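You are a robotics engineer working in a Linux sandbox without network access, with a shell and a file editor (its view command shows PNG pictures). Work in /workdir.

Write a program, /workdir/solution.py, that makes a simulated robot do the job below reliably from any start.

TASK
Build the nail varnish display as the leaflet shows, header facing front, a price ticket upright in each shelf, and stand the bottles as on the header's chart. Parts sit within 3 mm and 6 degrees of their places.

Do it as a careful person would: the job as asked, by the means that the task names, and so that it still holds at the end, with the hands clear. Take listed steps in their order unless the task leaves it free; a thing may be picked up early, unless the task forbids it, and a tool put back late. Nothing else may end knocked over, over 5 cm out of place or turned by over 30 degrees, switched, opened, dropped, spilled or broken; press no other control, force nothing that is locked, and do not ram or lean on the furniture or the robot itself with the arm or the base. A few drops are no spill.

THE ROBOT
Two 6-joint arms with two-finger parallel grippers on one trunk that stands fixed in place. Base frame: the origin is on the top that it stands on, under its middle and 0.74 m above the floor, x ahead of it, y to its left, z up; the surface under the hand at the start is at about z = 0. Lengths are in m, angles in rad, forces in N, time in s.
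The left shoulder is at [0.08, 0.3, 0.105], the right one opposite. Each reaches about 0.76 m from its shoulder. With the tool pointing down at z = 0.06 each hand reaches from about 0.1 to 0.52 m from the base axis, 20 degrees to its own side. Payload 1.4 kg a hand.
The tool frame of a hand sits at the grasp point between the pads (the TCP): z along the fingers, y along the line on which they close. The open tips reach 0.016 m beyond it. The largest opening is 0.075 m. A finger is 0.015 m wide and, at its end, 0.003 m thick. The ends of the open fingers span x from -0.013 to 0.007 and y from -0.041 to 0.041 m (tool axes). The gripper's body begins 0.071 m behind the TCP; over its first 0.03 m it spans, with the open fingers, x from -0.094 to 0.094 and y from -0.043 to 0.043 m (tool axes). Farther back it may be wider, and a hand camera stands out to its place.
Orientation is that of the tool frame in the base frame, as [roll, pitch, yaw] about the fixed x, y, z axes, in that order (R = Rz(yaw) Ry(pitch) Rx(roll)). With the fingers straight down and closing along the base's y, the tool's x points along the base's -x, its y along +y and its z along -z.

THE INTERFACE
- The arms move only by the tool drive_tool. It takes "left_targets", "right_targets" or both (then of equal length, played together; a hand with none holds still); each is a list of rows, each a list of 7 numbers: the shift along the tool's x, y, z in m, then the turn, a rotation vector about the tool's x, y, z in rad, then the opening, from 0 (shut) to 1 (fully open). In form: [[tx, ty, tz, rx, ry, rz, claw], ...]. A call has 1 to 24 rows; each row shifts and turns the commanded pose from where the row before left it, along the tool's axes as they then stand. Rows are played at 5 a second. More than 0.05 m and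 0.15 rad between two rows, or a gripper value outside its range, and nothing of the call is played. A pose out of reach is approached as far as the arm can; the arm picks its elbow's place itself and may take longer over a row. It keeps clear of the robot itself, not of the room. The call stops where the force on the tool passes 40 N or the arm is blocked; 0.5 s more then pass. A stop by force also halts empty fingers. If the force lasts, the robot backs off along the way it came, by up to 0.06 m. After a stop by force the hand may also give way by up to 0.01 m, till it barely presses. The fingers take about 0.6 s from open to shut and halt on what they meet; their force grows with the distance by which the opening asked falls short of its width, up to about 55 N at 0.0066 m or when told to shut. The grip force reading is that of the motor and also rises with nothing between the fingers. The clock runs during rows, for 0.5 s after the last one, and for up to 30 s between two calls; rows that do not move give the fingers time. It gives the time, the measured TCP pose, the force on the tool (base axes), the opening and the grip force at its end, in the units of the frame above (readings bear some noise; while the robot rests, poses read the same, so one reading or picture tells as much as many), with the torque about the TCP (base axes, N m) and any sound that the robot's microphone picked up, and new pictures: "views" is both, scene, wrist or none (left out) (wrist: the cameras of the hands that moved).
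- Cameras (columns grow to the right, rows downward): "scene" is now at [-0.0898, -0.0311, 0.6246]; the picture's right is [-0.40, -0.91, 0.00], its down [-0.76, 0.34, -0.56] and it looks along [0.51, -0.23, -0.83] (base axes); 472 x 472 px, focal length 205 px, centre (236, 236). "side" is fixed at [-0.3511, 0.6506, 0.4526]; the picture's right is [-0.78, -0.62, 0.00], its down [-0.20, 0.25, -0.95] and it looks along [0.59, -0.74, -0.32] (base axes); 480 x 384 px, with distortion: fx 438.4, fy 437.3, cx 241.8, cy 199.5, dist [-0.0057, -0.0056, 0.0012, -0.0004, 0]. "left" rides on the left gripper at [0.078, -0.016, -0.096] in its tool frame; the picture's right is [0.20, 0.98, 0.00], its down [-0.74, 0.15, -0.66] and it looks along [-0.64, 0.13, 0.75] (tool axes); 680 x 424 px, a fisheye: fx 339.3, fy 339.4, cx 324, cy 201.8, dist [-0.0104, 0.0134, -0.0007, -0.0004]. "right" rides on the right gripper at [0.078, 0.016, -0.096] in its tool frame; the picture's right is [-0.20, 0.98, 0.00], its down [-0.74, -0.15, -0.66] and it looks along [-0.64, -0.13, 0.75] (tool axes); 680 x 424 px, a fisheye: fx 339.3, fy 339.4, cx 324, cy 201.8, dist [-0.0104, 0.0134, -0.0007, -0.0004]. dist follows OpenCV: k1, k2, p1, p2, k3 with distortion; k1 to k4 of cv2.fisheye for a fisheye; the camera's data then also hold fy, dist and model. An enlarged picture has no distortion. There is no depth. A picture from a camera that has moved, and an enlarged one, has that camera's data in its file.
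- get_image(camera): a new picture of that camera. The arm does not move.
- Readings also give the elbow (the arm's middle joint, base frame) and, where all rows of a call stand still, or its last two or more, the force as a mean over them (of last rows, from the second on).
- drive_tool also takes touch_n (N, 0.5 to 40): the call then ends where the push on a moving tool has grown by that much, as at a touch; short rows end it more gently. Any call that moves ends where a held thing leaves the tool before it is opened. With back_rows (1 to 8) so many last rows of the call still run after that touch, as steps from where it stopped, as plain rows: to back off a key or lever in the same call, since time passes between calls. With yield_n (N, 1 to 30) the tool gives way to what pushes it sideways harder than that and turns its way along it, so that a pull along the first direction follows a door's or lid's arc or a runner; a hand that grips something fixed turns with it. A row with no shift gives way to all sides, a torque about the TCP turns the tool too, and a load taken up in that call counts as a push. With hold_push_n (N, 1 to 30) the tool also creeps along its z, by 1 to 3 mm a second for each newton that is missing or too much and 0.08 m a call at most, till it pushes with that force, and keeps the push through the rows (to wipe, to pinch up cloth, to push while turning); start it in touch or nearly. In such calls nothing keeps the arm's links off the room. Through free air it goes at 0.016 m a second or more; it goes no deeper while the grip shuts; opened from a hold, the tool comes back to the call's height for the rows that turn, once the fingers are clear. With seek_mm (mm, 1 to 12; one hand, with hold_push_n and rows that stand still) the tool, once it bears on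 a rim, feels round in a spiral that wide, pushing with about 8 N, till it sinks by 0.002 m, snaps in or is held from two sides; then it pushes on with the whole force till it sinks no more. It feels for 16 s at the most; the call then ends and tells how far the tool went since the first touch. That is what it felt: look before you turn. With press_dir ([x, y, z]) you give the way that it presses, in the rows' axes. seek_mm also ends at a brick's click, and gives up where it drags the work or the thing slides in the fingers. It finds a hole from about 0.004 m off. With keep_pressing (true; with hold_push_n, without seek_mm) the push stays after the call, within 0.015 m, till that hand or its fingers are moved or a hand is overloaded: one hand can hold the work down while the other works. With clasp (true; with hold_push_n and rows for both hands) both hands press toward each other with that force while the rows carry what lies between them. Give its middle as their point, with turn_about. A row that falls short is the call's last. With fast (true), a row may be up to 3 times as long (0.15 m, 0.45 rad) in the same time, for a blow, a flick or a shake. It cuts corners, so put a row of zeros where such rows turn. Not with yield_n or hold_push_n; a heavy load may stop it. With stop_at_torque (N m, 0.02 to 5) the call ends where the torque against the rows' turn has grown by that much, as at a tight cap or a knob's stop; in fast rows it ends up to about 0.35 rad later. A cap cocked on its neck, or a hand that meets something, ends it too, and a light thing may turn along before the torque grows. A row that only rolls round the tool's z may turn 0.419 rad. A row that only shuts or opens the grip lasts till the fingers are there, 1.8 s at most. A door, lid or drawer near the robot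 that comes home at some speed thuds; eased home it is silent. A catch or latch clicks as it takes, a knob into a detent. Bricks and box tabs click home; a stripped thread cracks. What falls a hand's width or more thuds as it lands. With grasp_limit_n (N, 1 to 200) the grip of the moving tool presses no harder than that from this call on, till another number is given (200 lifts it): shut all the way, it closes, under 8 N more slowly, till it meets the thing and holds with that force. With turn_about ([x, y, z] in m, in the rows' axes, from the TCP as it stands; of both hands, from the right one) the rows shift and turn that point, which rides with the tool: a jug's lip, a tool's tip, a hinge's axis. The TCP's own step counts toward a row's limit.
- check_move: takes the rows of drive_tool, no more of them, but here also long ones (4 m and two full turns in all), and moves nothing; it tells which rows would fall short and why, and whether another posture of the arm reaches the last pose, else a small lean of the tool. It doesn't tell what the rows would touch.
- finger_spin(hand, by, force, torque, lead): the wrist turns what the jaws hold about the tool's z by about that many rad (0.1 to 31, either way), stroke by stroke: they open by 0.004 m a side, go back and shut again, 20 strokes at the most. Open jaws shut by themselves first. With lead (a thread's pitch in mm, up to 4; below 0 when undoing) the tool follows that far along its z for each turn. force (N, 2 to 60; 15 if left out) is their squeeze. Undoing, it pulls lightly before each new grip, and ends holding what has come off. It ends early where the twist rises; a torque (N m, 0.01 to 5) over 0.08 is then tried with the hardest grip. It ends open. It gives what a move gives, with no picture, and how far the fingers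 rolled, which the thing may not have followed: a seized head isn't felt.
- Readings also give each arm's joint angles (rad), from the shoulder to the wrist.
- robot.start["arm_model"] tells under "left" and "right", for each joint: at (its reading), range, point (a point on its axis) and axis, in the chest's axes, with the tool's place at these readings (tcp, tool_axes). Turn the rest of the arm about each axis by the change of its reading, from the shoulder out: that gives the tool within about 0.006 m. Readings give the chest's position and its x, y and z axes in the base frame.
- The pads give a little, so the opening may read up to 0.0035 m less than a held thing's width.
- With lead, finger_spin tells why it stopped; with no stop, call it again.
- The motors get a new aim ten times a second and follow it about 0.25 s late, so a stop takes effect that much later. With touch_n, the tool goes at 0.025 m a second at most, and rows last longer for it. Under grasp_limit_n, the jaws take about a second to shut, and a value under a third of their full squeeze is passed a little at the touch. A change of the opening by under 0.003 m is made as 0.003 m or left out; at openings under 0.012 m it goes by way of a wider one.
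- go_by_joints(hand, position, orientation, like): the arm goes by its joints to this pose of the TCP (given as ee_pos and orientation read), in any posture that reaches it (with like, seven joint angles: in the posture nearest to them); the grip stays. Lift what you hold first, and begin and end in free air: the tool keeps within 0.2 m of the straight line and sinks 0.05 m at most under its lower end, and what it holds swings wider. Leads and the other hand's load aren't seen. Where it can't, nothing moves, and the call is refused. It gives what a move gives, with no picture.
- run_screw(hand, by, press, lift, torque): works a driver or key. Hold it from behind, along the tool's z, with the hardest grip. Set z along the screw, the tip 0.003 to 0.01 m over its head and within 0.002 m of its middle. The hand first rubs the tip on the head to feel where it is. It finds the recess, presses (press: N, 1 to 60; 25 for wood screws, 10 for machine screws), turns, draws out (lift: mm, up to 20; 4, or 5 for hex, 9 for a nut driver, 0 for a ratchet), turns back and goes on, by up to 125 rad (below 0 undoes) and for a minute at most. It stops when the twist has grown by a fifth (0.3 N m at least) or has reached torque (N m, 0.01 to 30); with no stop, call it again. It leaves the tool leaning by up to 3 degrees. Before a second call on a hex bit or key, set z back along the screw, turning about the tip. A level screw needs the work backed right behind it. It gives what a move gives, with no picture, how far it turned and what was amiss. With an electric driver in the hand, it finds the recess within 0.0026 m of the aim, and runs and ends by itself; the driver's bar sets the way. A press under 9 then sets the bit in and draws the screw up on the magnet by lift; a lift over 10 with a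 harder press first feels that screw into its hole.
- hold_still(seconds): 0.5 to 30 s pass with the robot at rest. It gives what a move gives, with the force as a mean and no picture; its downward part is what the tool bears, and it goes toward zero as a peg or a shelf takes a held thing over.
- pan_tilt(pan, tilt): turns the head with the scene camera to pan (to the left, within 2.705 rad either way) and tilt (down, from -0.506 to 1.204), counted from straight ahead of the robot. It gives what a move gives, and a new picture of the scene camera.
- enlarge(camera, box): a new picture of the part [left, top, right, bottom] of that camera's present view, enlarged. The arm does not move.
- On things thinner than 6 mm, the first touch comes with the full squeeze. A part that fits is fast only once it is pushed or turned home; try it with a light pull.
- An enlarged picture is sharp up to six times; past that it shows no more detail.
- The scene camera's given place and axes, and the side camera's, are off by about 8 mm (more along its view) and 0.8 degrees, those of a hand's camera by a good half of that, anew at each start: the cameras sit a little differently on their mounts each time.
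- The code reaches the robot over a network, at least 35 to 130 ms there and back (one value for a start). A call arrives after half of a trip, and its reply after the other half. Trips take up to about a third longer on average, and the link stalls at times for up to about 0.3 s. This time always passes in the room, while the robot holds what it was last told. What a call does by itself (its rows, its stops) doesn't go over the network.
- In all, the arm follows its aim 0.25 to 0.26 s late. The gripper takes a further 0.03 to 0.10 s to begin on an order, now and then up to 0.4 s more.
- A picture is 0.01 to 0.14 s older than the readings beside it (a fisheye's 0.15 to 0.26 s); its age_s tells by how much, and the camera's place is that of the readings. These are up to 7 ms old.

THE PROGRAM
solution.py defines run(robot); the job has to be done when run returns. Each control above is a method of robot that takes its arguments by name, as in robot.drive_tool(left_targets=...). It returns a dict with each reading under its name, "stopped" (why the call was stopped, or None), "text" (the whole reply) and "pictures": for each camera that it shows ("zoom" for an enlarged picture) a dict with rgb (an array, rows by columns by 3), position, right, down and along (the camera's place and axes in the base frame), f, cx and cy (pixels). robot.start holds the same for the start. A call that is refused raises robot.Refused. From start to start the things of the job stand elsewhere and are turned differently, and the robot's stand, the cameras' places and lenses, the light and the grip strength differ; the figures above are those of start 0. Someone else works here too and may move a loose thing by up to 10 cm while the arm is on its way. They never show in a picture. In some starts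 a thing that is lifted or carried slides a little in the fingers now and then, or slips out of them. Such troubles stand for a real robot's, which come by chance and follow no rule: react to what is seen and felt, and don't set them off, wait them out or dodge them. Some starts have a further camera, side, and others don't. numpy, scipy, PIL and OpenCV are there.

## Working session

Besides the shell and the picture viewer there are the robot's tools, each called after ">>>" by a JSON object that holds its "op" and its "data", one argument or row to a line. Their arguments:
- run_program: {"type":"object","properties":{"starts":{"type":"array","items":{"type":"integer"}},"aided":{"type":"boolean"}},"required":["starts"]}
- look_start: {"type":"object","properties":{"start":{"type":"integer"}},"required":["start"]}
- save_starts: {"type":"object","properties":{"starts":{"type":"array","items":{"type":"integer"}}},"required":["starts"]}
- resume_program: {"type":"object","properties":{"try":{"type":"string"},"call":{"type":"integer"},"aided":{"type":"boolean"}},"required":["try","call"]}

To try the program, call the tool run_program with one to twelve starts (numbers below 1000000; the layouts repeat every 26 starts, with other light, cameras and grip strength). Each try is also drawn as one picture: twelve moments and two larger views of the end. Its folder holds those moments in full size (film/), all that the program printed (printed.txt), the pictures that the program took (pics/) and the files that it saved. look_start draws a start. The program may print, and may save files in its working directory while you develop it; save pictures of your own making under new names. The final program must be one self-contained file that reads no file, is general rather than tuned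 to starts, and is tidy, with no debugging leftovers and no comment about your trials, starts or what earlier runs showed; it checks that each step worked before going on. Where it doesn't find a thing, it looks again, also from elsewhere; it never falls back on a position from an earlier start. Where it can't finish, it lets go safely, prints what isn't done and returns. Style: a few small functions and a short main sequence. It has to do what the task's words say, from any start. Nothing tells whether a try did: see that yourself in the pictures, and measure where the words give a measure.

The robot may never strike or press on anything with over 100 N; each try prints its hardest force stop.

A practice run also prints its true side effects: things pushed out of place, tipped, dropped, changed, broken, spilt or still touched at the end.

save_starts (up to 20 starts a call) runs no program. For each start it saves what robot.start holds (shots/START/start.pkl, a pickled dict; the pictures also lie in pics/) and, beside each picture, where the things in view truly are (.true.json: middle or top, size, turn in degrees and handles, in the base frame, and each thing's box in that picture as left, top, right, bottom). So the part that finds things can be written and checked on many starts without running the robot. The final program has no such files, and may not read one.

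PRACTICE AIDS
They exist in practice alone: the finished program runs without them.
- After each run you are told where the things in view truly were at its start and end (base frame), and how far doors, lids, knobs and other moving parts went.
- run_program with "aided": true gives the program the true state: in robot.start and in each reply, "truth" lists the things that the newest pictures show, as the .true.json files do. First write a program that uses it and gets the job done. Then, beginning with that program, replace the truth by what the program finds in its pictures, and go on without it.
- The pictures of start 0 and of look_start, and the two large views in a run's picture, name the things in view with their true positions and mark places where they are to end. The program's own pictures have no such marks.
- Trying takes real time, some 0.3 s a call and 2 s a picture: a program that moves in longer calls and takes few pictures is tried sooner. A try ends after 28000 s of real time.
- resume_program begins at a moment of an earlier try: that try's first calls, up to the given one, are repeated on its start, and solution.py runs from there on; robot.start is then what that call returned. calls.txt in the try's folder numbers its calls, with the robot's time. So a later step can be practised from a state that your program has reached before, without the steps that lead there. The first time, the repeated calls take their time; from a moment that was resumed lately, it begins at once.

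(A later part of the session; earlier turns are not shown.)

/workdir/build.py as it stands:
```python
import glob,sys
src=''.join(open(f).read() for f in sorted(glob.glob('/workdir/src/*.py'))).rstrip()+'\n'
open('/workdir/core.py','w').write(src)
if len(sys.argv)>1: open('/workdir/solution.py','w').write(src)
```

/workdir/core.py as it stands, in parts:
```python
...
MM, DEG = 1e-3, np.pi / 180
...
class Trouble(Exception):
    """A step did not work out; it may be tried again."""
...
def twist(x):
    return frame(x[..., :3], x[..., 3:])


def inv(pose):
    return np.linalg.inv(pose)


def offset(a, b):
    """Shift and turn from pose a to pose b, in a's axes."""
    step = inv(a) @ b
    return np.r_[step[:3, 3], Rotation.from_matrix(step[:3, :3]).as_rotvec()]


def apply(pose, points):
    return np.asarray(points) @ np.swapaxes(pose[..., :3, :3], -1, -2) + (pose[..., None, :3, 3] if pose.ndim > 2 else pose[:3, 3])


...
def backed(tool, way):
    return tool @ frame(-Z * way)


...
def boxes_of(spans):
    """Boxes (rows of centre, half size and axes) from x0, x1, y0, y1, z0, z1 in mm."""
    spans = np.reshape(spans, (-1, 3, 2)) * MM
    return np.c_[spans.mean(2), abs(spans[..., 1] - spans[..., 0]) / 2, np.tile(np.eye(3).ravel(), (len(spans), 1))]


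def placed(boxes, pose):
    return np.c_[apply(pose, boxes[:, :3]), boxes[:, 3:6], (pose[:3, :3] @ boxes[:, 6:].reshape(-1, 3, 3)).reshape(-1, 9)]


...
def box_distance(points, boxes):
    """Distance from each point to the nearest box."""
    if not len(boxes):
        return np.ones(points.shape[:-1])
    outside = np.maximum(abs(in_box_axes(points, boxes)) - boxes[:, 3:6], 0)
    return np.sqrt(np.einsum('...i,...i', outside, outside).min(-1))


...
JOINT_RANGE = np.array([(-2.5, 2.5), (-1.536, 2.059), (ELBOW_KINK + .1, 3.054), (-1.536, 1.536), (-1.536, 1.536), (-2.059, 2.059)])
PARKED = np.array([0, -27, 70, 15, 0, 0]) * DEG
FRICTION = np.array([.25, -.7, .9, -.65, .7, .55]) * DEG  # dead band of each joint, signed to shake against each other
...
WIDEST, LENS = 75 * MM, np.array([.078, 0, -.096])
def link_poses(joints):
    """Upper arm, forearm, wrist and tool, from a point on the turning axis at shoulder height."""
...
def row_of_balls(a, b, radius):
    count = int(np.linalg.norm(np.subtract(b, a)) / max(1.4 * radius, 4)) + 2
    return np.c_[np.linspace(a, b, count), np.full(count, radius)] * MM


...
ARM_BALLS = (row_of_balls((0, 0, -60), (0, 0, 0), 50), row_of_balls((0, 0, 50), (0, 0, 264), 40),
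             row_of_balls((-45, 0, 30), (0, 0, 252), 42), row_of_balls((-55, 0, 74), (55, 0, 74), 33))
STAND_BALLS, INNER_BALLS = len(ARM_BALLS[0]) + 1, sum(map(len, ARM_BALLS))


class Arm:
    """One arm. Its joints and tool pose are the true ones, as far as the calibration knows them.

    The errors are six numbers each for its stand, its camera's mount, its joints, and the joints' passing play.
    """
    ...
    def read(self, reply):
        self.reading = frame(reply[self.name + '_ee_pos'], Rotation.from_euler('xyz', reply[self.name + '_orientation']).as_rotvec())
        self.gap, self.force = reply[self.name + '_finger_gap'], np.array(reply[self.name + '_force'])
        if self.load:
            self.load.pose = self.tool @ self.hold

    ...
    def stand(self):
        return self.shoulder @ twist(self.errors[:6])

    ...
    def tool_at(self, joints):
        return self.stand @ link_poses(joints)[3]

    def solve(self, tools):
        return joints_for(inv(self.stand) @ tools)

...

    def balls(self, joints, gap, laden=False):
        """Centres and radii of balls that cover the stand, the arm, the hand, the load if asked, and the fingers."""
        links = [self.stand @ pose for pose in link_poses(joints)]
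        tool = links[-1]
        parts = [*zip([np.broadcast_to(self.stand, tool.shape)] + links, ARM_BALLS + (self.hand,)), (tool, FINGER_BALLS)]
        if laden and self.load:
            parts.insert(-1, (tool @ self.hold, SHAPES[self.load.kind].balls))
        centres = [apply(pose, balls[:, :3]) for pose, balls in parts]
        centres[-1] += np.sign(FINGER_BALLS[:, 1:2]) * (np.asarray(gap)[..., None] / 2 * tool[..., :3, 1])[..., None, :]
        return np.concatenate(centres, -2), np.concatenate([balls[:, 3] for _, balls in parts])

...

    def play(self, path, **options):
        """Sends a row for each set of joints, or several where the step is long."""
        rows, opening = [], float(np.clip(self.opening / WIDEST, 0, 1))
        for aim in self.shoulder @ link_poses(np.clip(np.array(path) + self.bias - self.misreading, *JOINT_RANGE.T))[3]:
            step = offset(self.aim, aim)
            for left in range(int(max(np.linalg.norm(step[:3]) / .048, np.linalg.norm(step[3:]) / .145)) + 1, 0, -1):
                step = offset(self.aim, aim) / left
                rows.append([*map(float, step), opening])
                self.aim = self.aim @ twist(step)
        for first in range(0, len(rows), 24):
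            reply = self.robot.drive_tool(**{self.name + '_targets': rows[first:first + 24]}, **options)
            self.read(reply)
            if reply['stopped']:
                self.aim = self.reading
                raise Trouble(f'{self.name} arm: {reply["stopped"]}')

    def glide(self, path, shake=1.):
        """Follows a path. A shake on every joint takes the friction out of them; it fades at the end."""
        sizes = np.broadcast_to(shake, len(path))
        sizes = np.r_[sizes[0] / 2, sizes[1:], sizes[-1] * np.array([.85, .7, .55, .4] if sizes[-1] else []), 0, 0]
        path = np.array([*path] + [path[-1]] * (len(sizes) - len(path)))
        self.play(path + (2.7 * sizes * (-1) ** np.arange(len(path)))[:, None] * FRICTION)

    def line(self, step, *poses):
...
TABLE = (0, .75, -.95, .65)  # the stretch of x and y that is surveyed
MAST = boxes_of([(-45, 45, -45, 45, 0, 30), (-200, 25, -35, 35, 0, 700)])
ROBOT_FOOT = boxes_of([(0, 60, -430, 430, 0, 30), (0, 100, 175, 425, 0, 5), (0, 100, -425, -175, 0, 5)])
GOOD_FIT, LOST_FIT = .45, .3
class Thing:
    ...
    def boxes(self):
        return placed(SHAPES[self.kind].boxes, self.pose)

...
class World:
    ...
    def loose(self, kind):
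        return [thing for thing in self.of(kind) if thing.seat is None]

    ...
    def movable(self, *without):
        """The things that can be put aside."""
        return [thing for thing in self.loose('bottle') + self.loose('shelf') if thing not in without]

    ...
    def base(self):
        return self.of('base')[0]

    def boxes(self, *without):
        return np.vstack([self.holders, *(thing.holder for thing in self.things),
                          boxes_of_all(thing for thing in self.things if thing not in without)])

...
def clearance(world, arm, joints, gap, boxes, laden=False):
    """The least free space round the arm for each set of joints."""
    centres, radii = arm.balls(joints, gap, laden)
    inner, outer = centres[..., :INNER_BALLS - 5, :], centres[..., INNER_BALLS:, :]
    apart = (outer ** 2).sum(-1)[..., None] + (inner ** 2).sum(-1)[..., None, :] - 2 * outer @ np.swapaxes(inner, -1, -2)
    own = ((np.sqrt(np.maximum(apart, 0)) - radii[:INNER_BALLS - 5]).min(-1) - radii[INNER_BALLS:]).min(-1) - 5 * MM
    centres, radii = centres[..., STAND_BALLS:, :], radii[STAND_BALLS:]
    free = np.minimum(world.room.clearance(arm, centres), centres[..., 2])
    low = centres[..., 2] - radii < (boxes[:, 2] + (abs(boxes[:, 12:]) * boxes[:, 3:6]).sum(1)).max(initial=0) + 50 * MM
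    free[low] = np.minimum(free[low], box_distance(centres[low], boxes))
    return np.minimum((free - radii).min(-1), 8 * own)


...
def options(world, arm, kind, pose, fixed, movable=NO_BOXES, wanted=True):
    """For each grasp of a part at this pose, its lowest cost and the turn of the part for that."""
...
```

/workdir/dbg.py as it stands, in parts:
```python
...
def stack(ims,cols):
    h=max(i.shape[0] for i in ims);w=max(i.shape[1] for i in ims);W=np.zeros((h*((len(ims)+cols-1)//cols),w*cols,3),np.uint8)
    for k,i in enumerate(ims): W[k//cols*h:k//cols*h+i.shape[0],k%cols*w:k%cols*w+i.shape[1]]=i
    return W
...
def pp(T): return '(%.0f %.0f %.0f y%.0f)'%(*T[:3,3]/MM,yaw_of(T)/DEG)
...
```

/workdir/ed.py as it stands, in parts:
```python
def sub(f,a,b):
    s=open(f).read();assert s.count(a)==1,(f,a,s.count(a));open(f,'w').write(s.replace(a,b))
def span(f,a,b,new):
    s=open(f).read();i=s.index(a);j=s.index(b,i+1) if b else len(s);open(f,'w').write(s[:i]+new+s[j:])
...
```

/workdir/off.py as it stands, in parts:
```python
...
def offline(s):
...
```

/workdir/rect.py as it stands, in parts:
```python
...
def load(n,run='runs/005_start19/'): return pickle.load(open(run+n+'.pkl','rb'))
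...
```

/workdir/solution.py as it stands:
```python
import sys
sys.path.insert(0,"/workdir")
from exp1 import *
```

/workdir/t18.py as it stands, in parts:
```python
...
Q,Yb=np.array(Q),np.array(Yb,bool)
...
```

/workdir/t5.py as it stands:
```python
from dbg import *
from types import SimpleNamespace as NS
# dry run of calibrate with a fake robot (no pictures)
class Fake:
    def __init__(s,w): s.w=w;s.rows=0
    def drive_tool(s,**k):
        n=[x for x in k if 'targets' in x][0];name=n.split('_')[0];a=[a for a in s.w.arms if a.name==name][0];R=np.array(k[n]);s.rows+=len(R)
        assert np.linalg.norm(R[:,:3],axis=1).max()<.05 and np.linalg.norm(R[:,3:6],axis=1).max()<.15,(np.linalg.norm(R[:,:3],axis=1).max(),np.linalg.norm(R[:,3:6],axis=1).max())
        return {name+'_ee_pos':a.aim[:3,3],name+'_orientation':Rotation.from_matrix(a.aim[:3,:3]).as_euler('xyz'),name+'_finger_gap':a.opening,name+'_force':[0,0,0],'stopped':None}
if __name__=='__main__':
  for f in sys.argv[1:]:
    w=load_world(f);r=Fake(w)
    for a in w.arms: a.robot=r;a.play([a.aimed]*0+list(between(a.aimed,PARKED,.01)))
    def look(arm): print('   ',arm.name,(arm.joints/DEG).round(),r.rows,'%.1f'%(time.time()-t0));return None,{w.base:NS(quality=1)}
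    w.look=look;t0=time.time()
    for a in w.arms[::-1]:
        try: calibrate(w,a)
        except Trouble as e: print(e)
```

View /workdir/start0/pics/000_side.png

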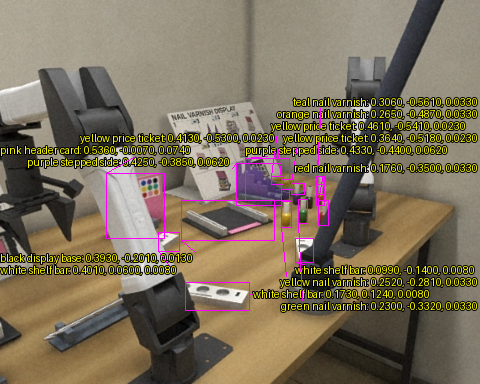

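```bash
cd /workdir && cat > t20.py <<'E'
from t18 import *
from scipy.optimize import minimize
C,R=arm.balls(Q,WIDEST);T=arm.tool_at(Q);links=[arm.stand@p for p in link_poses(Q)]
mast=(box_distance(C[:,STAND_BALLS:],MAST)-R[STAND_BALLS:]).min(1)
keep=mast>.035;T=T[keep];Y=Yb[keep];q=Q[keep];links=[l[keep] for l in links];print(len(Y),Y.sum())
sh=arm.shoulder[:3,3]
def seg(P,a,b):
    d=b-a;t=np.clip(((P-a)*d).sum(-1)/(d*d).sum(-1),0,1);return np.linalg.norm(P-a-t[...,None]*d,axis=-1)
def dist(x,K):
    sp=x[:4*K].reshape(K,4)*.1;P=np.einsum('nij,kj->kni',T[:,:3,:3],sp[:,:3])+T[:,:3,3]
    b=x[4*K:]*.1
    d1=seg(P,sh*[1,1,0]+[b[0],0,-.1],sh+[b[0],0,b[1]])-.05
    d2=seg(P,links[0][:,:3,3],links[1][:,:3,3])-b[2]
    return np.stack([d1,d2])-sp[:,3][None,:,None]
def loss(x,K):
    d=dist(x,K).reshape(-1,len(Y));m=-.003*np.log(np.exp(-d/.003).sum(0));z=m/.004
    return (np.logaddexp(0,z[Y]).sum()*5+np.logaddexp(0,-z[~Y]).sum())
x0=np.r_[0,0,0,.5, .85,.18,-1.1,.4, -.44,0,-1.1,.6, -.44,0,-.6,.6, 0,0,-.5,.5, 0,0,.3]
K=5
s=minimize(loss,x0,args=(K,),method='L-BFGS-B',options=dict(maxiter=80));print(s.fun,s.x[:4*K].reshape(K,4)*100,s.x[4*K:]*100)
d=dist(s.x,K);m=d.min((0,1));print('bad',np.percentile(m[Y],[0,5,25,50,75,95,100])/MM,'good',np.percentile(m[~Y],[0,1,5,25])/MM)
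print(collections.Counter(d.reshape(-1,len(Y))[:,Y].argmin(0)))
for i in np.flatnonzero(Y&(m>.008)): print(np.round(m[i]/MM),np.round(q[i]/DEG),pp(T[i]))
E
OMP_NUM_THREADS=1 python3 t20.py
```

```text
9119 226
1000.9798587097641 [[ -34.436  -22.624   -5.382   40.865]
 [  79.279   15.052 -118.305  126.175]
 [ -37.843    4.686 -112.257   75.245]
 [ -31.218    2.622  -61.912  178.12 ]
 [ -38.827   23.314  -58.877   17.749]] [ -30.986 -169.857  -59.758]
bad [-35.855 -19.638 -10.523  -6.333  -2.585   6.783  35.293] good [-30.033  -4.891   6.17   40.243]
Counter({np.int64(6): 99, np.int64(8): 81, np.int64(3): 30, np.int64(1): 16})
17.0 [ 62. -18. 138.  63.  12. -52.] (125 -176 41 y-67)
10.0 [ 75. -10. 134.  67.  -5. -24.] (123 -185 53 y-81)
11.0 [ 57. -53. 160.  25. -18.  29.] (200 -139 61 y-167)
9.0 [ 40. -38. 152.  54.  41. -75.] (120 -150 43 y-59)
25.0 [ 50. -11. 133.  72.  -1.  61.] (118 -178 55 y169)
35.0 [-73. -11. 130.  74. -20.  79.] (88 -447 61 y33)
12.0 [-104.  -27.  140.   66.    3.   74.] (76 -448 61 y2)
16.0 [-71. -26. 137.  67.  -8. -45.] (52 -441 75 y154)
13.0 [ 71. -16. 139.  62.  -8.  62.] (91 -159 34 y-170)
30.0 [ 64. -15. 133.  71.  -3.  69.] (96 -157 63 y175)
9.0 [ 56. -46. 161.  16.  -4.  21.] (186 -104 51 y-155)
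```

```bash
cd /workdir && cat > t20.py <<'E'
from t18 import *
from scipy.optimize import minimize
C,R=arm.balls(Q,WIDEST);T=arm.tool_at(Q);links=[arm.stand@p for p in link_poses(Q)]
mast=(box_distance(C[:,STAND_BALLS:],MAST)-R[STAND_BALLS:]).min(1)
keep=mast>.035;T=T[keep];Y=Yb[keep];q=Q[keep];links=[l[keep] for l in links];print(len(Y),Y.sum())
sh=arm.shoulder[:3,3]
def seg(P,a,b):
    d=b-a;t=np.clip(((P-a)*d).sum(-1)/(d*d).sum(-1),0,1);return np.linalg.norm(P-a-t[...,None]*d,axis=-1)
def dist(x,K):
    sp=x[:4*K].reshape(K,4)*.1;P=np.einsum('nij,kj->kni',T[:,:3,:3],sp[:,:3])+T[:,:3,3]
    b=x[4*K:]*.1
    d1=seg(P,sh*[1,1,0]+[b[0],0,-.1],sh+[b[0],0,b[1]])-b[6]
    d2=seg(P,links[0][:,:3,3],links[1][:,:3,3])-b[2]
    o=np.maximum(abs(P-sh*[0,1,0]-[0,0,0])-[b[3],b[4],b[5]],0)
    return np.stack([d1,d2,np.linalg.norm(o,axis=-1)])-sp[:,3][None,:,None]
def loss(x,K):
    d=dist(x,K).reshape(-1,len(Y));m=-.002*np.log(np.exp(-d/.002).sum(0));z=m/.003
    return (np.logaddexp(0,z[Y]).sum()*5+np.logaddexp(0,-z[~Y]).sum())+10*((x-x0)**2).sum()
x0=np.r_[0,0,0,.45, .85,.18,-1.1,.4, -.44,0,-1.1,.6, -.44,0,-.6,.6,  0,0,.3,1,1.25,.05,.5]
K=4
s=minimize(loss,x0,args=(K,),method='L-BFGS-B',options=dict(maxiter=80));print(s.fun,s.x[:4*K].reshape(K,4)*100,s.x[4*K:]*100)
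d=dist(s.x,K);m=d.min((0,1));print('bad',np.percentile(m[Y],[0,5,25,50,75,95,100])/MM,'good',np.percentile(m[~Y],[0,1,5,25])/MM)
print(collections.Counter(d.reshape(-1,len(Y))[:,Y].argmin(0)))
for i in np.flatnonzero(Y&(m>.008)): print(np.round(m[i]/MM),np.round(q[i]/DEG),pp(T[i]))
E
OMP_NUM_THREADS=1 python3 t20.py
```

```text
9119 226
776.8834593533105 [[ -22.539    1.024  -17.876   41.1  ]
 [  92.488   16.845 -109.043    4.071]
 [ -66.252   10.898  -96.534   52.44 ]
 [ -32.982    1.665  -67.942   60.337]] [ -0.285  -7.445  44.062 102.886 115.443  56.175  75.04 ]
bad [-31.389 -19.129 -10.082  -6.202  -2.562   1.743  12.288] good [-25.411  -3.757   7.071  41.11 ]
Counter({np.int64(1): 88, np.int64(3): 63, np.int64(8): 31, np.int64(5): 14, np.int64(0): 12, np.int64(9): 10, np.int64(11): 6, np.int64(2): 2})
12.0 [-73. -11. 130.  74. -20.  79.] (88 -447 61 y33)
```

```bash
cd /workdir && cat > t20.py <<'E'
from t18 import *
from scipy.optimize import minimize
T=arm.tool_at(Q);links=[arm.stand@p for p in link_poses(Q)];Y=Yb;q=Q
sh=arm.shoulder[:3,3]
def seg(P,a,b):
    d=b-a;t=np.clip(((P-a)*d).sum(-1)/(d*d).sum(-1),0,1);return np.linalg.norm(P-a-t[...,None]*d,axis=-1)
def bx(P,c,h): return np.linalg.norm(np.maximum(abs(P-c)-h,0),axis=-1)
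def dist(x,K):
    sp=x[:4*K].reshape(K,4)*.1;P=np.einsum('nij,kj->kni',T[:,:3,:3],sp[:,:3])+T[:,:3,3]
    b=x[4*K:]*.1
    d1=np.linalg.norm(P-(sh+[0,0,b[1]]),axis=-1)-b[0]
    d2=seg(P,links[0][:,:3,3],links[1][:,:3,3])-b[2]
    return np.stack([d1,d2,bx(P,sh*[0,1,0],b[3:6]),bx(P,0,b[6:9]),bx(P,0,np.r_[b[9:11],1])])-sp[:,3][None,:,None]
def loss(x,K):
    d=dist(x,K).reshape(-1,len(Y));m=-.002*np.log(np.exp(-d/.002).sum(0));z=m/.003
    return (np.logaddexp(0,z[Y]).sum()*5+np.logaddexp(0,-z[~Y]).sum())+30*((x-x0)**2).sum()
x0=np.r_[-.22,0,-.18,.41, .9,.17,-1.1,.2, -.4,0,-.75,.6, -.44,0,-1.6,.45,  .65,-.1,.4, 1,1.15,.5, .5,.5,.5, .25,.35]
K=4
s=minimize(loss,x0,args=(K,),method='L-BFGS-B',options=dict(maxiter=60));print(s.fun,s.x[:4*K].reshape(K,4)*100,s.x[4*K:]*100)
d=dist(s.x,K);m=d.min((0,1));print('bad',np.percentile(m[Y],[0,5,25,50,75,95,100])/MM,'good',np.percentile(m[~Y],[0,1,5,25])/MM)
print(collections.Counter(divmod(int(k),K) for k in d.reshape(-1,len(Y))[:,Y].argmin(0)))
for i in np.flatnonzero(Y&(m>.008)): print(np.round(m[i]/MM),np.round(q[i]/DEG),pp(T[i]))
E
OMP_NUM_THREADS=1 python3 t20.py
```

```text
2552.1833023064305 [[   2.114    4.305   13.796   49.265]
 [  79.59    13.602 -109.411   53.87 ]
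 [ -27.816    1.903  -62.878  101.409]
 [ -45.06   -13.527 -153.563   52.689]] [ 33.401  -8.501   6.488  84.801  95.448  16.522   5.056  16.539  77.934 -45.935  -3.251]
bad [-45.891 -28.501 -11.201  -6.593  -1.594  11.313  48.983] good [-46.336  -9.26    3.463  31.647]
Counter({(0, 1): 84, (0, 2): 78, (3, 2): 55, (4, 2): 45, (1, 1): 18, (2, 0): 17, (2, 2): 15, (2, 1): 12, (3, 1): 10, (4, 1): 8, (3, 0): 6, (0, 0): 2, (4, 3): 1})
27.0 [101.  -7. 123.  77. -10. -46.] (88 -141 93 y-31)
49.0 [ 89.  24. 102.  20. -30.  59.] (120 173 39 y-167)
14.0 [ 92.  17.  86.  67.  14. -88.] (50 89 117 y2)
32.0 [ 96.  40.  72.  67. -27.  71.] (55 131 33 y-153)
35.0 [100.  55.  45.  85.  -3. -25.] (17 126 34 y-55)
27.0 [111. -10. 123.  79. -10. -80.] (65 -117 100 y13)
10.0 [ 72.  13. 114.  61.  12.  37.] (78 -50 39 y-146)
9.0 [ 93.  15.  95.  74. -11. -61.] (112 5 108 y-25)
27.0 [108. -11. 121.  74. -50. 105.] (86 -61 124 y179)
11.0 [ 64. -22. 129.  86. -10.  70.] (96 -201 99 y177)
12.0 [ 97.  -5.  87.  70. -34.  65.] (79 31 245 y-163)
11.0 [ 70.   1. 128.  29.  34. -31.] (94 8 39 y-79)
11.0 [-73. -11. 130.  74. -20.  79.] (88 -447 61 y33)
16.0 [-104.  -27.  140.   66.    3.   74.] (76 -448 61 y2)
41.0 [83. 50. 57. 83. 13. 54.] (39 116 39 y-153)
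18.0 [ 85. -17. 131.  63.  -6. 110.] (57 -78 73 y154)
11.0 [-71. -26. 137.  67.  -8. -45.] (52 -441 75 y154)
21.0 [ 93.  -5.  95.  73. -26.  74.] (79 2 193 y-168)
30.0 [105.  -6. 114.  81. -46.  93.] (92 -72 132 y-160)
22.0 [85.  5. 94. 75. -4. 61.] (57 0 146 y-157)
11.0 [ 64. -15. 133.  71.  -3.  69.] (96 -157 63 y175)
12.0 [ 91.  20.  90.  82. -11. -46.] (118 -15 106 y-42)
18.0 [104.  -3. 110.  82. -38.  74.] (75 -77 127 y-141)
16.0 [ 99.   0.  98.  81. -51.  86.] (120 -17 180 y-165)
```

```bash
cd /workdir && cat > t20.py <<'E'
from t18 import *
T=arm.tool_at(Q);links=[arm.stand@p for p in link_poses(Q)];Y=Yb;q=Q
C,R=arm.balls(Q,WIDEST)
inner=C[:,:INNER_BALLS-5];r=R[:INNER_BALLS-5].copy()
D=np.linalg.norm(C[:,INNER_BALLS:,None]-inner[:,None],axis=-1)-R[INNER_BALLS:,None]-r
old=np.minimum(D.min((1,2))-5*MM,(box_distance(C[:,STAND_BALLS:],MAST)-R[STAND_BALLS:]).min(1))
PL=boxes_of([(-103,103,y-115,y+115,0,56) for y in (-300,300)])
for G,st in (([(-22,0,-18,41),(-40,0,-78,60),(90,17,-110,6)],75),([(-22,0,-18,41),(-40,0,-78,60),(90,0,-110,15)],75),([(-22,0,-18,43),(-40,0,-78,62),(90,0,-110,15)],75)):
    G=np.array(G)*MM;P=apply(T,G[:,:3])
    rr=np.r_[st*MM,st*MM,[44*MM]*5]
    a=((np.linalg.norm(P[:,:,None]-inner[:,None,:7],axis=-1)-rr).min(2)-G[:,3]).min(1)
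    b=(box_distance(P,np.vstack([PL,MAST]))-G[:,3]).min(1)
    m=np.minimum(np.minimum(a,b),old)
    print([(k,int((Y&(m>k*MM)).sum()),int((~Y&(m<k*MM)).sum())) for k in (0,5,10,15,20,30)],Y.sum(),(~Y&(old<0)).sum())
for i in np.flatnonzero(Y&(m>.012)): print(np.round(m[i]/MM),np.round(q[i]/DEG),pp(T[i]))
for s,k in ((104,'131'),(111,None)):
    f=sorted(glob.glob('runs/024_start%d/looks/*.pkl'%s));L=pickle.load(open('runs/024_start104/looks/131.pkl' if k else f[-1],'rb'))
    for d in (0,.032):
        t=backed(L['tool'],-d);P=apply(t,G[:,:3]);c,_=arm.balls(arm.solve(t),.03)
        print(s,pp(t),((np.linalg.norm(P[:,None]-c[None,:7],axis=-1)-rr).min(1)-G[:,3])/MM,(box_distance(P,PL)-G[:,3])/MM)
E
OMP_NUM_THREADS=1 python3 t20.py; grep -n "look 13[01]\|look 1[0-9][0-9].*right bo" runs/024_start111/log.txt | tail -3
```

```text
[(0, 37, 1319), (5, 11, 1684), (10, 1, 2128), (15, 0, 3387), (20, 0, 5216), (30, 0, 8783)] 351 1128
[(0, 35, 1527), (5, 11, 1925), (10, 1, 2377), (15, 0, 3621), (20, 0, 5445), (30, 0, 8929)] 351 1128
[(0, 27, 1564), (5, 9, 1970), (10, 1, 2423), (15, 0, 3666), (20, 0, 5478), (30, 0, 8939)] 351 1128
104 (149 -384 89 y92) [13.558  6.66  16.844] [32.031 67.676 87.633]
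104 (149 -398 61 y92) [24.952  4.159  3.034] [12.218 41.327 62.512]
111 (144 -222 112 y136) [ 0.4    4.836 82.788] [ 51.527  86.594 118.351]
111 (155 -227 82 y136) [ 2.281 -7.669 66.258] [35.674 62.376 88.391]
179:1181 1193 c434 look 117 right bo*:0.62/0.61 sh2:0.78/0.49 
181:1192 1201 c437 look 118 right bo*:0.52/0.39 sh2:0.73/0.67 
182:1199 1207 c441 look 119 right bo1:0.70/0.70 
```

```bash
cd /workdir && cat ed.py off.py off2.py; cat lay.py
```

```text
def sub(f,a,b):
    s=open(f).read();assert s.count(a)==1,(f,a,s.count(a));open(f,'w').write(s.replace(a,b))
def span(f,a,b,new):
    s=open(f).read();i=s.index(a);j=s.index(b,i+1) if b else len(s);open(f,'w').write(s[:i]+new+s[j:])
import glob
G,PA,V,A,W,P,K,J=sorted(glob.glob('/workdir/src/*.py'))
"""offline world from a saved start and its truth"""
from dbg import *
from lay import truth
from t5 import Fake
from types import SimpleNamespace as NS
def offline(s):
    st=pickle.load(open('/workdir/shots/%d/start.pkl'%s,'rb'))
    r=NS(start=st);w=World(r);pic=st['pictures']['scene'];T=truth(s);name='/workdir/surveys/%d.pkl'%s
    if os.path.exists(name):
        old=pickle.load(open(name,'rb'));view=old.room.view;view.image=view.image.astype(np.float32)
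        P=[true_pose(t) for t in T];A=[];B=[]
        for t,p in zip(T,P):
            c=[o for o in old.of(kind_of(t['name'])) if distance(o.pose,p)<.022]
            if c: A.append(p[:2,3]);B.append(c[0].pose[:2,3])
        M=cv2.estimateAffinePartial2D(np.array(A),np.array(B),method=cv2.LMEDS)[0]
        for p in P: p[:2,3]=M[:,:2]@p[:2,3]+M[:,2]
        items=[(kind_of(t['name']),p) for t,p in zip(T,P)]
        items+=[('bottle',o.pose) for o in old.of('bottle') if min(distance(o.pose,p) for p in P)>.02]
    else:
        r.get_image=lambda camera:dict(pictures=dict(scene=pic));r.enlarge=lambda camera,box:dict(pictures=dict(zoom=pic))
        view=table_mosaic(r,w.robot_balls());items=[(kind_of(t['name']),true_pose(t)) for t in T]
    w.room=Room(view)
    for k,p in items:
        th=Thing(k,p,view.eye);th.sighted(view,th.levelled);th.sure=True;w.things.append(th)
    w.robot=f=Fake(w)
    for a in w.arms: a.robot=f;a.calibrated=True;a.aim=a.reading=a.tool_at(PARKED)
    w.map_room();w.site=w.base.pose
    return w
def roomview(w,z=.02):
    v=w.room.view;im=bgr(v)
    for t in w.things: draw(v,t.kind,t.pose,im,w.boxes(t))
    g=grid(np.arange(0,.75,.005),np.arange(-.95,.65,.005),[z]);c=w.room.clearance(w.arms[1],g)
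    for u in v.pixels(g[abs(c)<.002]*[1,1,0]).astype(int): cv2.circle(im,tuple(u.tolist()),2,(0,0,255),-1)
    return im
from off import *
def why(w,t,pose=None):
    g=GRASPS[t.kind];out=[];pose=t.pose if pose is None else pose
    for a in w.arms:
        J=stations(a,t.kind,(pose@g.turns)[:,None]@g.tools);L=a.leeway(J);able=L.min(0)>2*DEG
        s='%s lee %.0f/%.0f n%d'%(a.name[0],L.min(0).max()/DEG,L[0].max()/DEG,able.sum())
        if able.any():
            gaps=np.broadcast_to(g.openings,able.shape)[able];c,r=a.balls(J[:,able],gaps)
            room=(w.room.clearance(a,c)-r)[...,STAND_BALLS:].min((0,2));bx=(box_distance(c,w.boxes(t,*w.movable()))-r)[...,STAND_BALLS:].min((0,2));k=np.minimum(room,bx).argmax()
            s+=' room %.0f box %.0f all %.0f'%(room[k]/MM,bx[k]/MM,clearance(w,a,J[:,able],gaps,w.boxes(t,*w.movable())).min(0).max()/MM)
        if L[0].max()>-20*DEG: out.append(s)
    return ' | '.join(out)
if __name__=='__main__':
  for s in map(int,sys.argv[1:]):
    w=offline(s);mv=w.movable()
    for t in w.things:
        if t.kind!='base' and min(options(w,a,t.kind,t.pose,w.boxes(t,*mv))[0].min() for a in w.arms)>3.5: print(s,t.kind,pp(t.pose),why(w,t))
import json,glob,numpy as np,cv2
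def truth(s):
    th={}
    for f in glob.glob(f'shots/{s%26}/pics/*.true.json'):
        for t in json.load(open(f))['things']:
            th[(t['name'],tuple(t['centre']))]=t
    return [th[k] for k in sorted(th)]
if __name__=='__main__':
    W=np.full((4*400,7*270,3),255,np.uint8)
    for s in range(26):
        im=np.full((270,400,3),255,np.uint8)
        def px(p): return (int(200-p[1]*300-20),int(250-p[0]*300-20))
        print(s,end=' ')
        for t in truth(s):
            c=np.array(t['centre'][:2]);a=np.radians(t['yaw']);R=np.array([[np.cos(a),-np.sin(a)],[np.sin(a),np.cos(a)]])
            sx,sy=t['size'][0]/2,t['size'][1]/2
            P=[px(c+R@np.array(v)) for v in [(-sx,-sy),(sx,-sy),(sx,sy),(-sx,sy)]]
            col={'bla':(0,0,0),'pur':(200,0,130),'whi':(130,130,130),'pin':(200,100,255)}.get(t['name'][:3],(0,160,200))
            cv2.polylines(im,[np.array(P)],True,col,1)
            if 'base' in t['name'] or 'shelf' in t['name']: cv2.line(im,P[0],P[1],(0,0,255),2)
            if 'base' in t['name']: print('base',t['centre'][:2],t['yaw'],end=' ')
            if 'header' in t['name']: print('hdr',t['centre'][:2],t['yaw'],end=' ')
            if 'side' in t['name']: print('side',t['centre'][:2],t['yaw'],end=' ')
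        tk=[t for t in truth(s) if 'ticket' in t['name']]
        print('tk',tk[1]['centre'][:2],tk[1]['yaw'],len(truth(s)))
        for y in (.3,-.3): cv2.circle(im,px((0.06,y)),12,(0,0,0),2)
        cv2.putText(im,str(s),(5,20),0,.7,(0,0,0),2)
        cv2.rectangle(im,(0,0),(399,269),(0,0,0))
        if s==0: W=np.full((7*270,4*400,3),255,np.uint8)
        W[(s//4)*270:(s//4+1)*270,(s%4)*400:(s%4+1)*400]=im
    cv2.imwrite('/tmp/m.png',W)
```

```bash
cd /workdir && cat > /tmp/e.py <<'E'
import sys;sys.path.insert(0,'/workdir')
from ed import *
sub(A,"""STAND_BALLS, INNER_BALLS = len(ARM_BALLS[0]) + 1, sum(map(len, ARM_BALLS))
""","""STAND_BALLS, INNER_BALLS = len(ARM_BALLS[0]) + 1, sum(map(len, ARM_BALLS))
MAST = boxes_of([(-45, 45, -45, 45, 0, 30), (-200, 25, -35, 35, 0, 700)])
# The robot keeps these balls on its hand away from its mast, its stands' plates and its upper arm.
GUARD_BALLS = np.array([(-22, 0, -18, 51), (-40, 0, -78, 70), (90, 0, -110, 22)]) * MM
GUARDED = np.vstack([MAST, boxes_of([(-103, 103, y - 115, y + 115, 0, 56) for y in (-300, 300)])])
GUARDED_ARM = np.vstack([row_of_balls((-20, 0, -10), (-20, 0, 0), 75), row_of_balls((0, 0, 50), (0, 0, 264), 44)])
""")
sub(W,"""MAST = boxes_of([(-45, 45, -45, 45, 0, 30), (-200, 25, -35, 35, 0, 700)])
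""","")
sub(A,"""    def balls(self, joints, gap, laden=False):""","""    def guard_room(self, joints):
        \"\"\"How far the hand is from where the robot would stop it for coming too near to itself.\"\"\"
        upper, *_, tool = link_poses(joints + self.bias - self.misreading)
        to_arm = np.linalg.norm(apply(inv(upper) @ tool, GUARD_BALLS[:, :3])[..., None, :] - GUARDED_ARM[:, :3], axis=-1) - GUARDED_ARM[:, 3]
        to_body = box_distance(apply(self.shoulder @ tool, GUARD_BALLS[:, :3]), GUARDED)
        return (np.minimum(to_arm.min(-1), to_body) - GUARD_BALLS[:, 3]).min(-1)

    def balls(self, joints, gap, laden=False):""")
span(A,"    def play(self","    def glide(",'''    def play(self, path, **options):
        """Sends a row for each set of joints, or several where the step is long."""
        aims, opening = [self.aim], float(np.clip(self.opening / WIDEST, 0, 1))
        for aim in self.shoulder @ link_poses(np.clip(np.array(path) + self.bias - self.misreading, *JOINT_RANGE.T))[3]:
            step = offset(aims[-1], aim)
            for left in range(int(max(np.linalg.norm(step[:3]) / .048, np.linalg.norm(step[3:]) / .145)) + 1, 0, -1):
                aims.append(aims[-1] @ twist(offset(aims[-1], aim) / left))
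        for some in (aims[first:first + 25] for first in range(0, len(aims) - 1, 24)):
            rows = {self.name + '_targets': [[*map(float, offset(a, b)), opening] for a, b in zip(some, some[1:])]}
            if 'fall short' in self.robot.check_move(**rows)['text']:
                raise Trouble(f'the {self.name} arm cannot go there')
            reply = self.robot.drive_tool(**rows, **options)
            self.read(reply)
            self.aim = self.reading if reply['stopped'] else some[-1]
            if reply['stopped']:
                raise Trouble(f'{self.name} arm: {reply["stopped"]}')

''')
sub(A,"""        self.play(path + (2.7 * sizes * (-1) ** np.arange(len(path)))[:, None] * FRICTION)
""","""        shaken = path + (2.7 * sizes * (-1) ** np.arange(len(path)))[:, None] * FRICTION
        self.play(np.where(self.guard_room(shaken)[:, None] > 0, shaken, path))
""")
sub(P,"""    return np.minimum((free - radii).min(-1), 8 * own)""","""    return np.minimum((free - radii).min(-1), 4 * np.minimum(2 * own, arm.guard_room(joints)))""")
E
python3 /tmp/e.py && python3 build.py && sed -n 1,30p t5.py | grep -n "class Fake" -A14; cat > t21.py <<'E'
from t18 import *
m=arm.guard_room(Q);print([(k,int((Yb&(m>k*MM)).sum()),int((~Yb&(m<k*MM)).sum())) for k in (-10,-5,0,5,10)],arm.guard_room(PARKED))
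E
python3 t21.py
```

```text
4:class Fake:
5-    def __init__(s,w): s.w=w;s.rows=0
6-    def drive_tool(s,**k):
7-        n=[x for x in k if 'targets' in x][0];name=n.split('_')[0];a=[a for a in s.w.arms if a.name==name][0];R=np.array(k[n]);s.rows+=len(R)
8-        assert np.linalg.norm(R[:,:3],axis=1).max()<.05 and np.linalg.norm(R[:,3:6],axis=1).max()<.15,(np.linalg.norm(R[:,:3],axis=1).max(),np.linalg.norm(R[:,3:6],axis=1).max())
9-        return {name+'_ee_pos':a.aim[:3,3],name+'_orientation':Rotation.from_matrix(a.aim[:3,:3]).as_euler('xyz'),name+'_finger_gap':a.opening,name+'_force':[0,0,0],'stopped':None}
10-if __name__=='__main__':
11-  for f in sys.argv[1:]:
12-    w=load_world(f);r=Fake(w)
13-    for a in w.arms: a.robot=r;a.play([a.aimed]*0+list(between(a.aimed,PARKED,.01)))
14-    def look(arm): print('   ',arm.name,(arm.joints/DEG).round(),r.rows,'%.1f'%(time.time()-t0));return None,{w.base:NS(quality=1)}
15-    w.look=look;t0=time.time()
16-    for a in w.arms[::-1]:
17-        try: calibrate(w,a)
18-        except Trouble as e: print(e)
[(-10, 57, 945), (-5, 29, 1276), (0, 12, 1686), (5, 4, 2107), (10, 2, 2569)] 0.26077951122759824
```

```bash
cd /workdir && cat > t21.py <<'E'
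from t18 import *
G0=core.GUARDED
for top,h in ((140,55),(150,55),(130,62),(140,62),(150,60),(160,55)):
  for r0 in (44,60):
    core.GUARDED=np.vstack([G0,boxes_of([(60-h,60+h,y-h,y+h,0,top) for y in (-300,300)])]);core.GUARDED_ARM=np.vstack([row_of_balls((0,0,0),(0,0,264),44),[0,0,0,r0*MM]])
    m=arm.guard_room(Q);print(top,h,r0,[(k,int((Yb&(m>k*MM)).sum()),int((~Yb&(m<k*MM)).sum())) for k in (-10,-5,0,5)])
print(arm.shoulder[:3,3])
E
python3 t21.py
```

```text
140 55 44 [(-10, 109, 797), (-5, 66, 1088), (0, 32, 1476), (5, 8, 1900)]
140 55 60 [(-10, 64, 934), (-5, 31, 1267), (0, 12, 1698), (5, 4, 2136)]
150 55 44 [(-10, 104, 837), (-5, 60, 1144), (0, 28, 1539), (5, 8, 1973)]
150 55 60 [(-10, 64, 951), (-5, 29, 1297), (0, 11, 1729), (5, 4, 2166)]
130 62 44 [(-10, 91, 865), (-5, 46, 1173), (0, 19, 1573), (5, 5, 2014)]
130 62 60 [(-10, 59, 973), (-5, 27, 1318), (0, 12, 1744), (5, 4, 2191)]
140 62 44 [(-10, 78, 911), (-5, 42, 1234), (0, 15, 1651), (5, 5, 2104)]
140 62 60 [(-10, 56, 1001), (-5, 27, 1354), (0, 11, 1778), (5, 4, 2237)]
150 60 44 [(-10, 84, 930), (-5, 46, 1254), (0, 18, 1675), (5, 5, 2133)]
150 60 60 [(-10, 60, 1009), (-5, 26, 1369), (0, 11, 1800), (5, 4, 2251)]
160 55 44 [(-10, 98, 892), (-5, 56, 1208), (0, 28, 1622), (5, 8, 2046)]
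160 55 60 [(-10, 62, 1001), (-5, 28, 1343), (0, 11, 1786), (5, 4, 2216)]
[ 0.06  -0.3    0.105]
```

```bash
cd /workdir && sed -i 's/    def drive_tool(s,\*\*k):/    def check_move(s,**k): return dict(text="")\n    def drive_tool(s,**k):/; s/^        return {name+._ee_pos.:a.aim\[:3,3\]/        T=a.aim\n        for r in R: T=T@twist(r[:6])\n        return {name+"_ee_pos":T[:3,3]/; s/Rotation.from_matrix(a.aim\[:3,:3\])/Rotation.from_matrix(T[:3,:3])/' t5.py && sed -n 4,13p t5.py | cut -c1-150; cat > t22.py <<'E'
from off import *
g=GRASPS['header'];pad=(g.tools@[0,0,.008,1])[:,:3]/MM;tilt=np.degrees(np.arctan2(g.tools[:,0,2],-g.tools[:,2,2]))
def desc(c):
    ok=c<np.inf
    return '%3d[%4.0f..%4.0f]'%(ok.sum(),tilt[ok].min(),tilt[ok].max()) if ok.any() else '  -            '
for s in range(26):
    w=offline(s);h=w.of('header')[0];site=w.base.pose;mv=w.movable()
    built=[placed(SHAPES[o].boxes,site@SEATS[o][n]) for o,n in STEPS[:5]]
    fixed=np.vstack([w.boxes(h,*w.of('side'),*mv),*built])
    pk=[options(w,a,'header',h.pose,fixed)[0] for a in w.arms];pl=[options(w,a,'header',site@SEATS['header'][0],fixed)[0] for a in w.arms]
    print('%2d'%s,'base %-20s hdr %-20s'%(pp(site),pp(h.pose)),'pick L',desc(pk[0]),'R',desc(pk[1]),'place L',desc(pl[0]),'R',desc(pl[1]),'%.1f %.1f'%tuple((a+b).min() for a,b in zip(pk,pl)),flush=True)
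E
OMP_NUM_THREADS=1 python3 t22.py
```

```text
class Fake:
    def __init__(s,w): s.w=w;s.rows=0
    def check_move(s,**k): return dict(text="")
    def drive_tool(s,**k):
        n=[x for x in k if 'targets' in x][0];name=n.split('_')[0];a=[a for a in s.w.arms if a.name==name][0];R=np.array(k[n]);s.rows+=len(R)
        assert np.linalg.norm(R[:,:3],axis=1).max()<.05 and np.linalg.norm(R[:,3:6],axis=1).max()<.15,(np.linalg.norm(R[:,:3],axis=1).max(),np.linalg.
        T=a.aim
        for r in R: T=T@twist(r[:6])
        return {name+"_ee_pos":T[:3,3],name+'_orientation':Rotation.from_matrix(T[:3,:3]).as_euler('xyz'),name+'_finger_gap':a.opening,name+'_force':[
if __name__=='__main__':
 0 base (393 -201 0 y-102)   hdr (536 -7 6 y-96)      pick L   2[  60..  60] R  11[ -90.. -30] place L   8[  75.. 105] R   -             inf inf
 1 base (247 -11 0 y2)       hdr (524 226 6 y-91)     pick L   -             R   4[ -90.. -75] place L   2[  30..  30] R   -             inf inf
 2 base (310 -213 0 y0)      hdr (410 36 6 y-95)      pick L  28[  15..  75] R   7[ -45.. -15] place L   -             R  12[  30..  60] inf inf
 3 base (373 110 0 y-89)     hdr (524 290 6 y-113)    pick L   5[ -45.. -30] R   -             place L   -             R   -             inf inf
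 4 base (405 -224 0 y-91)    hdr (586 -44 6 y-72)     pick L  10[  45..  90] R   -             place L  11[  75.. 105] R   -             1.8 inf
 5 base (252 -122 0 y11)     hdr (521 131 6 y-75)     pick L  21[  15..  75] R   -             place L   -             R   6[  30..  30] inf inf
 6 base (353 -12 0 y82)      hdr (476 197 6 y-111)    pick L   -             R   4[ -60.. -45] place L  18[ -75.. -30] R  21[  30..  90] inf inf
 7 base (379 -126 0 y-88)    hdr (528 -5 6 y-92)      pick L   9[  45..  75] R  11[ -60.. -30] place L  13[  45..  90] R   -             1.7 inf
 8 base (322 -308 0 y-83)    hdr (537 -159 6 y-78)    pick L   8[  60..  90] R   -             place L  14[  60.. 105] R   -             1.7 inf
 9 base (338 -215 0 y-91)    hdr (482 -40 6 y-109)    pick L   -             R   7[ -45.. -30] place L  13[  60.. 105] R   -             inf inf
10 base (383 87 0 y-99)      hdr (542 280 6 y-90)     pick L   -             R   1[ -90.. -90] place L   -             R  15[ -90.. -45] inf 3.2
11 base (403 -223 0 y-88)    hdr (566 15 6 y-60)      pick L  11[  45..  90] R   -             place L  13[  60.. 105] R   -             1.7 inf
12 base (385 100 0 y-13)     hdr (582 251 6 y-52)     pick L  13[  30..  90] R   -             place L  21[  30..  90] R   -             1.3 inf
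13 base (350 -99 0 y-90)     hdr (452 160 6 y-104)    pick L   -             R   1[ -45.. -45] place L  15[  45..  90] R   -             inf inf
14 base (372 -320 0 y-178)   hdr (536 -147 6 y-56)    pick L  11[  45..  90] R   -             place L   -             R  17[ -90.. -30] inf inf
15 base (342 -104 0 y-81)    hdr (496 129 6 y-76)     pick L  23[  15..  75] R   3[ -75.. -75] place L  15[  45..  90] R   -             1.4 inf
16 base (363 -202 0 y-90)    hdr (436 1 6 y-64)       pick L  19[  15..  90] R   -             place L   7[  60..  90] R   -             1.9 inf
17 base (215 123 0 y6)       hdr (443 192 6 y-112)    pick L   3[ -30.. -15] R  11[ -90.. -45] place L   1[  30..  30] R   -             inf inf
18 base (387 64 0 y-2)       hdr (488 357 6 y-98)     pick L   7[ -30.. -15] R   -             place L  22[  30..  90] R   7[  60..  75] inf inf
19 base (298 41 0 y-89)      hdr (536 228 6 y-67)     pick L  23[  15..  75] R   -             place L  13[  30..  75] R  15[ -90.. -45] 1.6 inf
20 base (415 -204 0 y-7)     hdr (524 28 6 y-115)     pick L   -             R   2[ -45.. -30] place L  13[  45..  90] R  21[  30..  90] inf inf
21 base (411 -209 0 y72)     hdr (545 11 6 y-87)      pick L  11[  30..  75] R   4[ -75.. -60] place L  12[ -90.. -60] R   4[  30..  30] inf inf
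22 base (383 -323 0 y-176)   hdr (502 -77 6 y-86)     pick L  11[  45..  90] R   5[ -60.. -30] place L   -             R  21[ -90.. -30] inf 2.1
23 base (356 31 0 y11)       hdr (490 229 6 y-91)     pick L   -             R   6[ -75.. -60] place L  13[  30..  60] R  11[  45..  75] inf inf
24 base (220 75 0 y-6)       hdr (520 340 6 y-71)     pick L   -             R   -             place L   4[  30..  30] R   -             inf inf
25 base (360 142 0 y172)     hdr (476 357 6 y-101)    pick L  15[ -45.. -15] R   -             place L  22[ -90.. -30] R   2[ -60.. -60] 1.3 inf
```

```bash
cd /workdir && cat > t23.py <<'E'
from off import *
for s in map(int,sys.argv[1:] or range(26)):
    w=offline(s);site=w.base.pose;mv=w.movable();out=[]
    picking={kind:np.array([[options(w,a,kind,t.pose,w.boxes(t,*mv))[0] for a in w.arms] for t in w.loose(kind)]) for kind in SEATS}
    for kind,number in STEPS:
        before=STEPS[:STEPS.index((kind,number))]
        gone=[t for o in {'base',kind,*dict(before)} for t in w.of(o)]
        built=[placed(SHAPES[o].boxes,site@SEATS[o][n]) for o,n in before]
        fixed=np.vstack([w.boxes(*gone,*mv),placed(SHAPES['base'].boxes,site),*built])
        pl=np.array([options(w,a,kind,site@SEATS[kind][number],fixed)[0] for a in w.arms])
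        direct=(picking[kind]+pl).min((1,2))
        f=lambda x:'-' if x==np.inf else '%.0f'%x
        if pl.min()>2.5 or kind in('side','ticket','header') and direct.max()>5:
            out.append('%s%d pl %s/%s'%(kind[:2],number,f(pl[0].min()),f(pl[1].min()))+(' dir '+','.join(map(f,direct)) if kind in('side','ticket','header') and pl.min()<np.inf else ''))
    bad=['%s:%s'%(k[:2],f(p.min())) for k in picking for p in picking[k] if p.min()>2.5]
    print('%2d'%s,pp(site),'; '.join(out),'| PICK',*bad,flush=True)
E
OMP_NUM_THREADS=1 python3 t23.py
```

```text
 0 (393 -201 0 y-102) he0 pl 1/- dir - | PICK sh:- bo:-
 1 (247 -11 0 y2) he0 pl 1/- dir - | PICK
 2 (310 -213 0 y0) he0 pl -/1 dir -; ti0 pl -/1 dir 2,5,-; ti1 pl -/1 dir 1,5,-; ti2 pl -/1 dir 1,4,- | PICK ti:3 ti:- bo:-
 3 (373 110 0 y-89) he0 pl -/- | PICK
 4 (405 -224 0 y-91)  | PICK
 5 (252 -122 0 y11) he0 pl -/1 dir - | PICK bo:-
 6 (353 -12 0 y82) si0 pl -/0 dir -,-; si1 pl 1/- dir -,-; he0 pl 1/0 dir -; bo0 pl -/-; bo1 pl -/-; bo2 pl -/- | PICK bo:-
 7 (379 -126 0 y-88)  | PICK
 8 (322 -308 0 y-83) ti0 pl -/1 dir 2,2,7; ti1 pl -/1 dir 1,2,7; ti2 pl 1/1 dir 1,2,- | PICK ti:5
 9 (338 -215 0 y-91) si1 pl -/0 dir -,1; he0 pl 1/- dir - | PICK
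10 (383 87 0 y-99)  | PICK
11 (403 -223 0 y-88)  | PICK bo:-
12 (385 100 0 y-13) ti0 pl 1/1 dir 2,4,- | PICK
13 (350 -99 0 y-90) he0 pl 1/- dir - | PICK
14 (372 -320 0 y-178) si0 pl -/1 dir -,-; si1 pl 1/1 dir -,-; he0 pl -/1 dir -; ti0 pl -/1 dir 5,6,-; ti1 pl -/1 dir 2,2,-; ti2 pl 4/1 dir 1,2,-; bo0 pl -/- | PICK si:- si:- ti:- bo:-
15 (342 -104 0 y-81) ti0 pl 1/1 dir -,-,-; ti1 pl 1/1 dir -,-,-; ti2 pl 1/1 dir -,-,- | PICK ti:- ti:- ti:-
16 (363 -202 0 y-90) si0 pl 0/0 dir 1,-; si1 pl -/0 dir 1,-; ti0 pl 1/1 dir 2,4,-; ti1 pl 1/1 dir 1,4,-; ti2 pl 1/1 dir 1,4,- | PICK si:- ti:3 ti:-
17 (215 123 0 y6) he0 pl 1/- dir - | PICK sh:-
18 (387 64 0 y-2) he0 pl 0/1 dir - | PICK bo:-
19 (298 41 0 y-89)  | PICK
20 (415 -204 0 y-7) he0 pl 1/1 dir - | PICK
21 (411 -209 0 y72) si0 pl -/0 dir -,-; si1 pl -/1 dir -,-; he0 pl 1/1 dir -; bo0 pl -/-; bo1 pl -/-; bo2 pl -/- | PICK
22 (383 -323 0 y-176)  | PICK
23 (356 31 0 y11) he0 pl 1/1 dir - | PICK
24 (220 75 0 y-6) he0 pl 1/- dir - | PICK he:-
25 (360 142 0 y172) ti0 pl 1/2 dir 2,2,5; ti1 pl 1/- dir 2,-,-; ti2 pl 1/- dir 2,-,- | PICK
```

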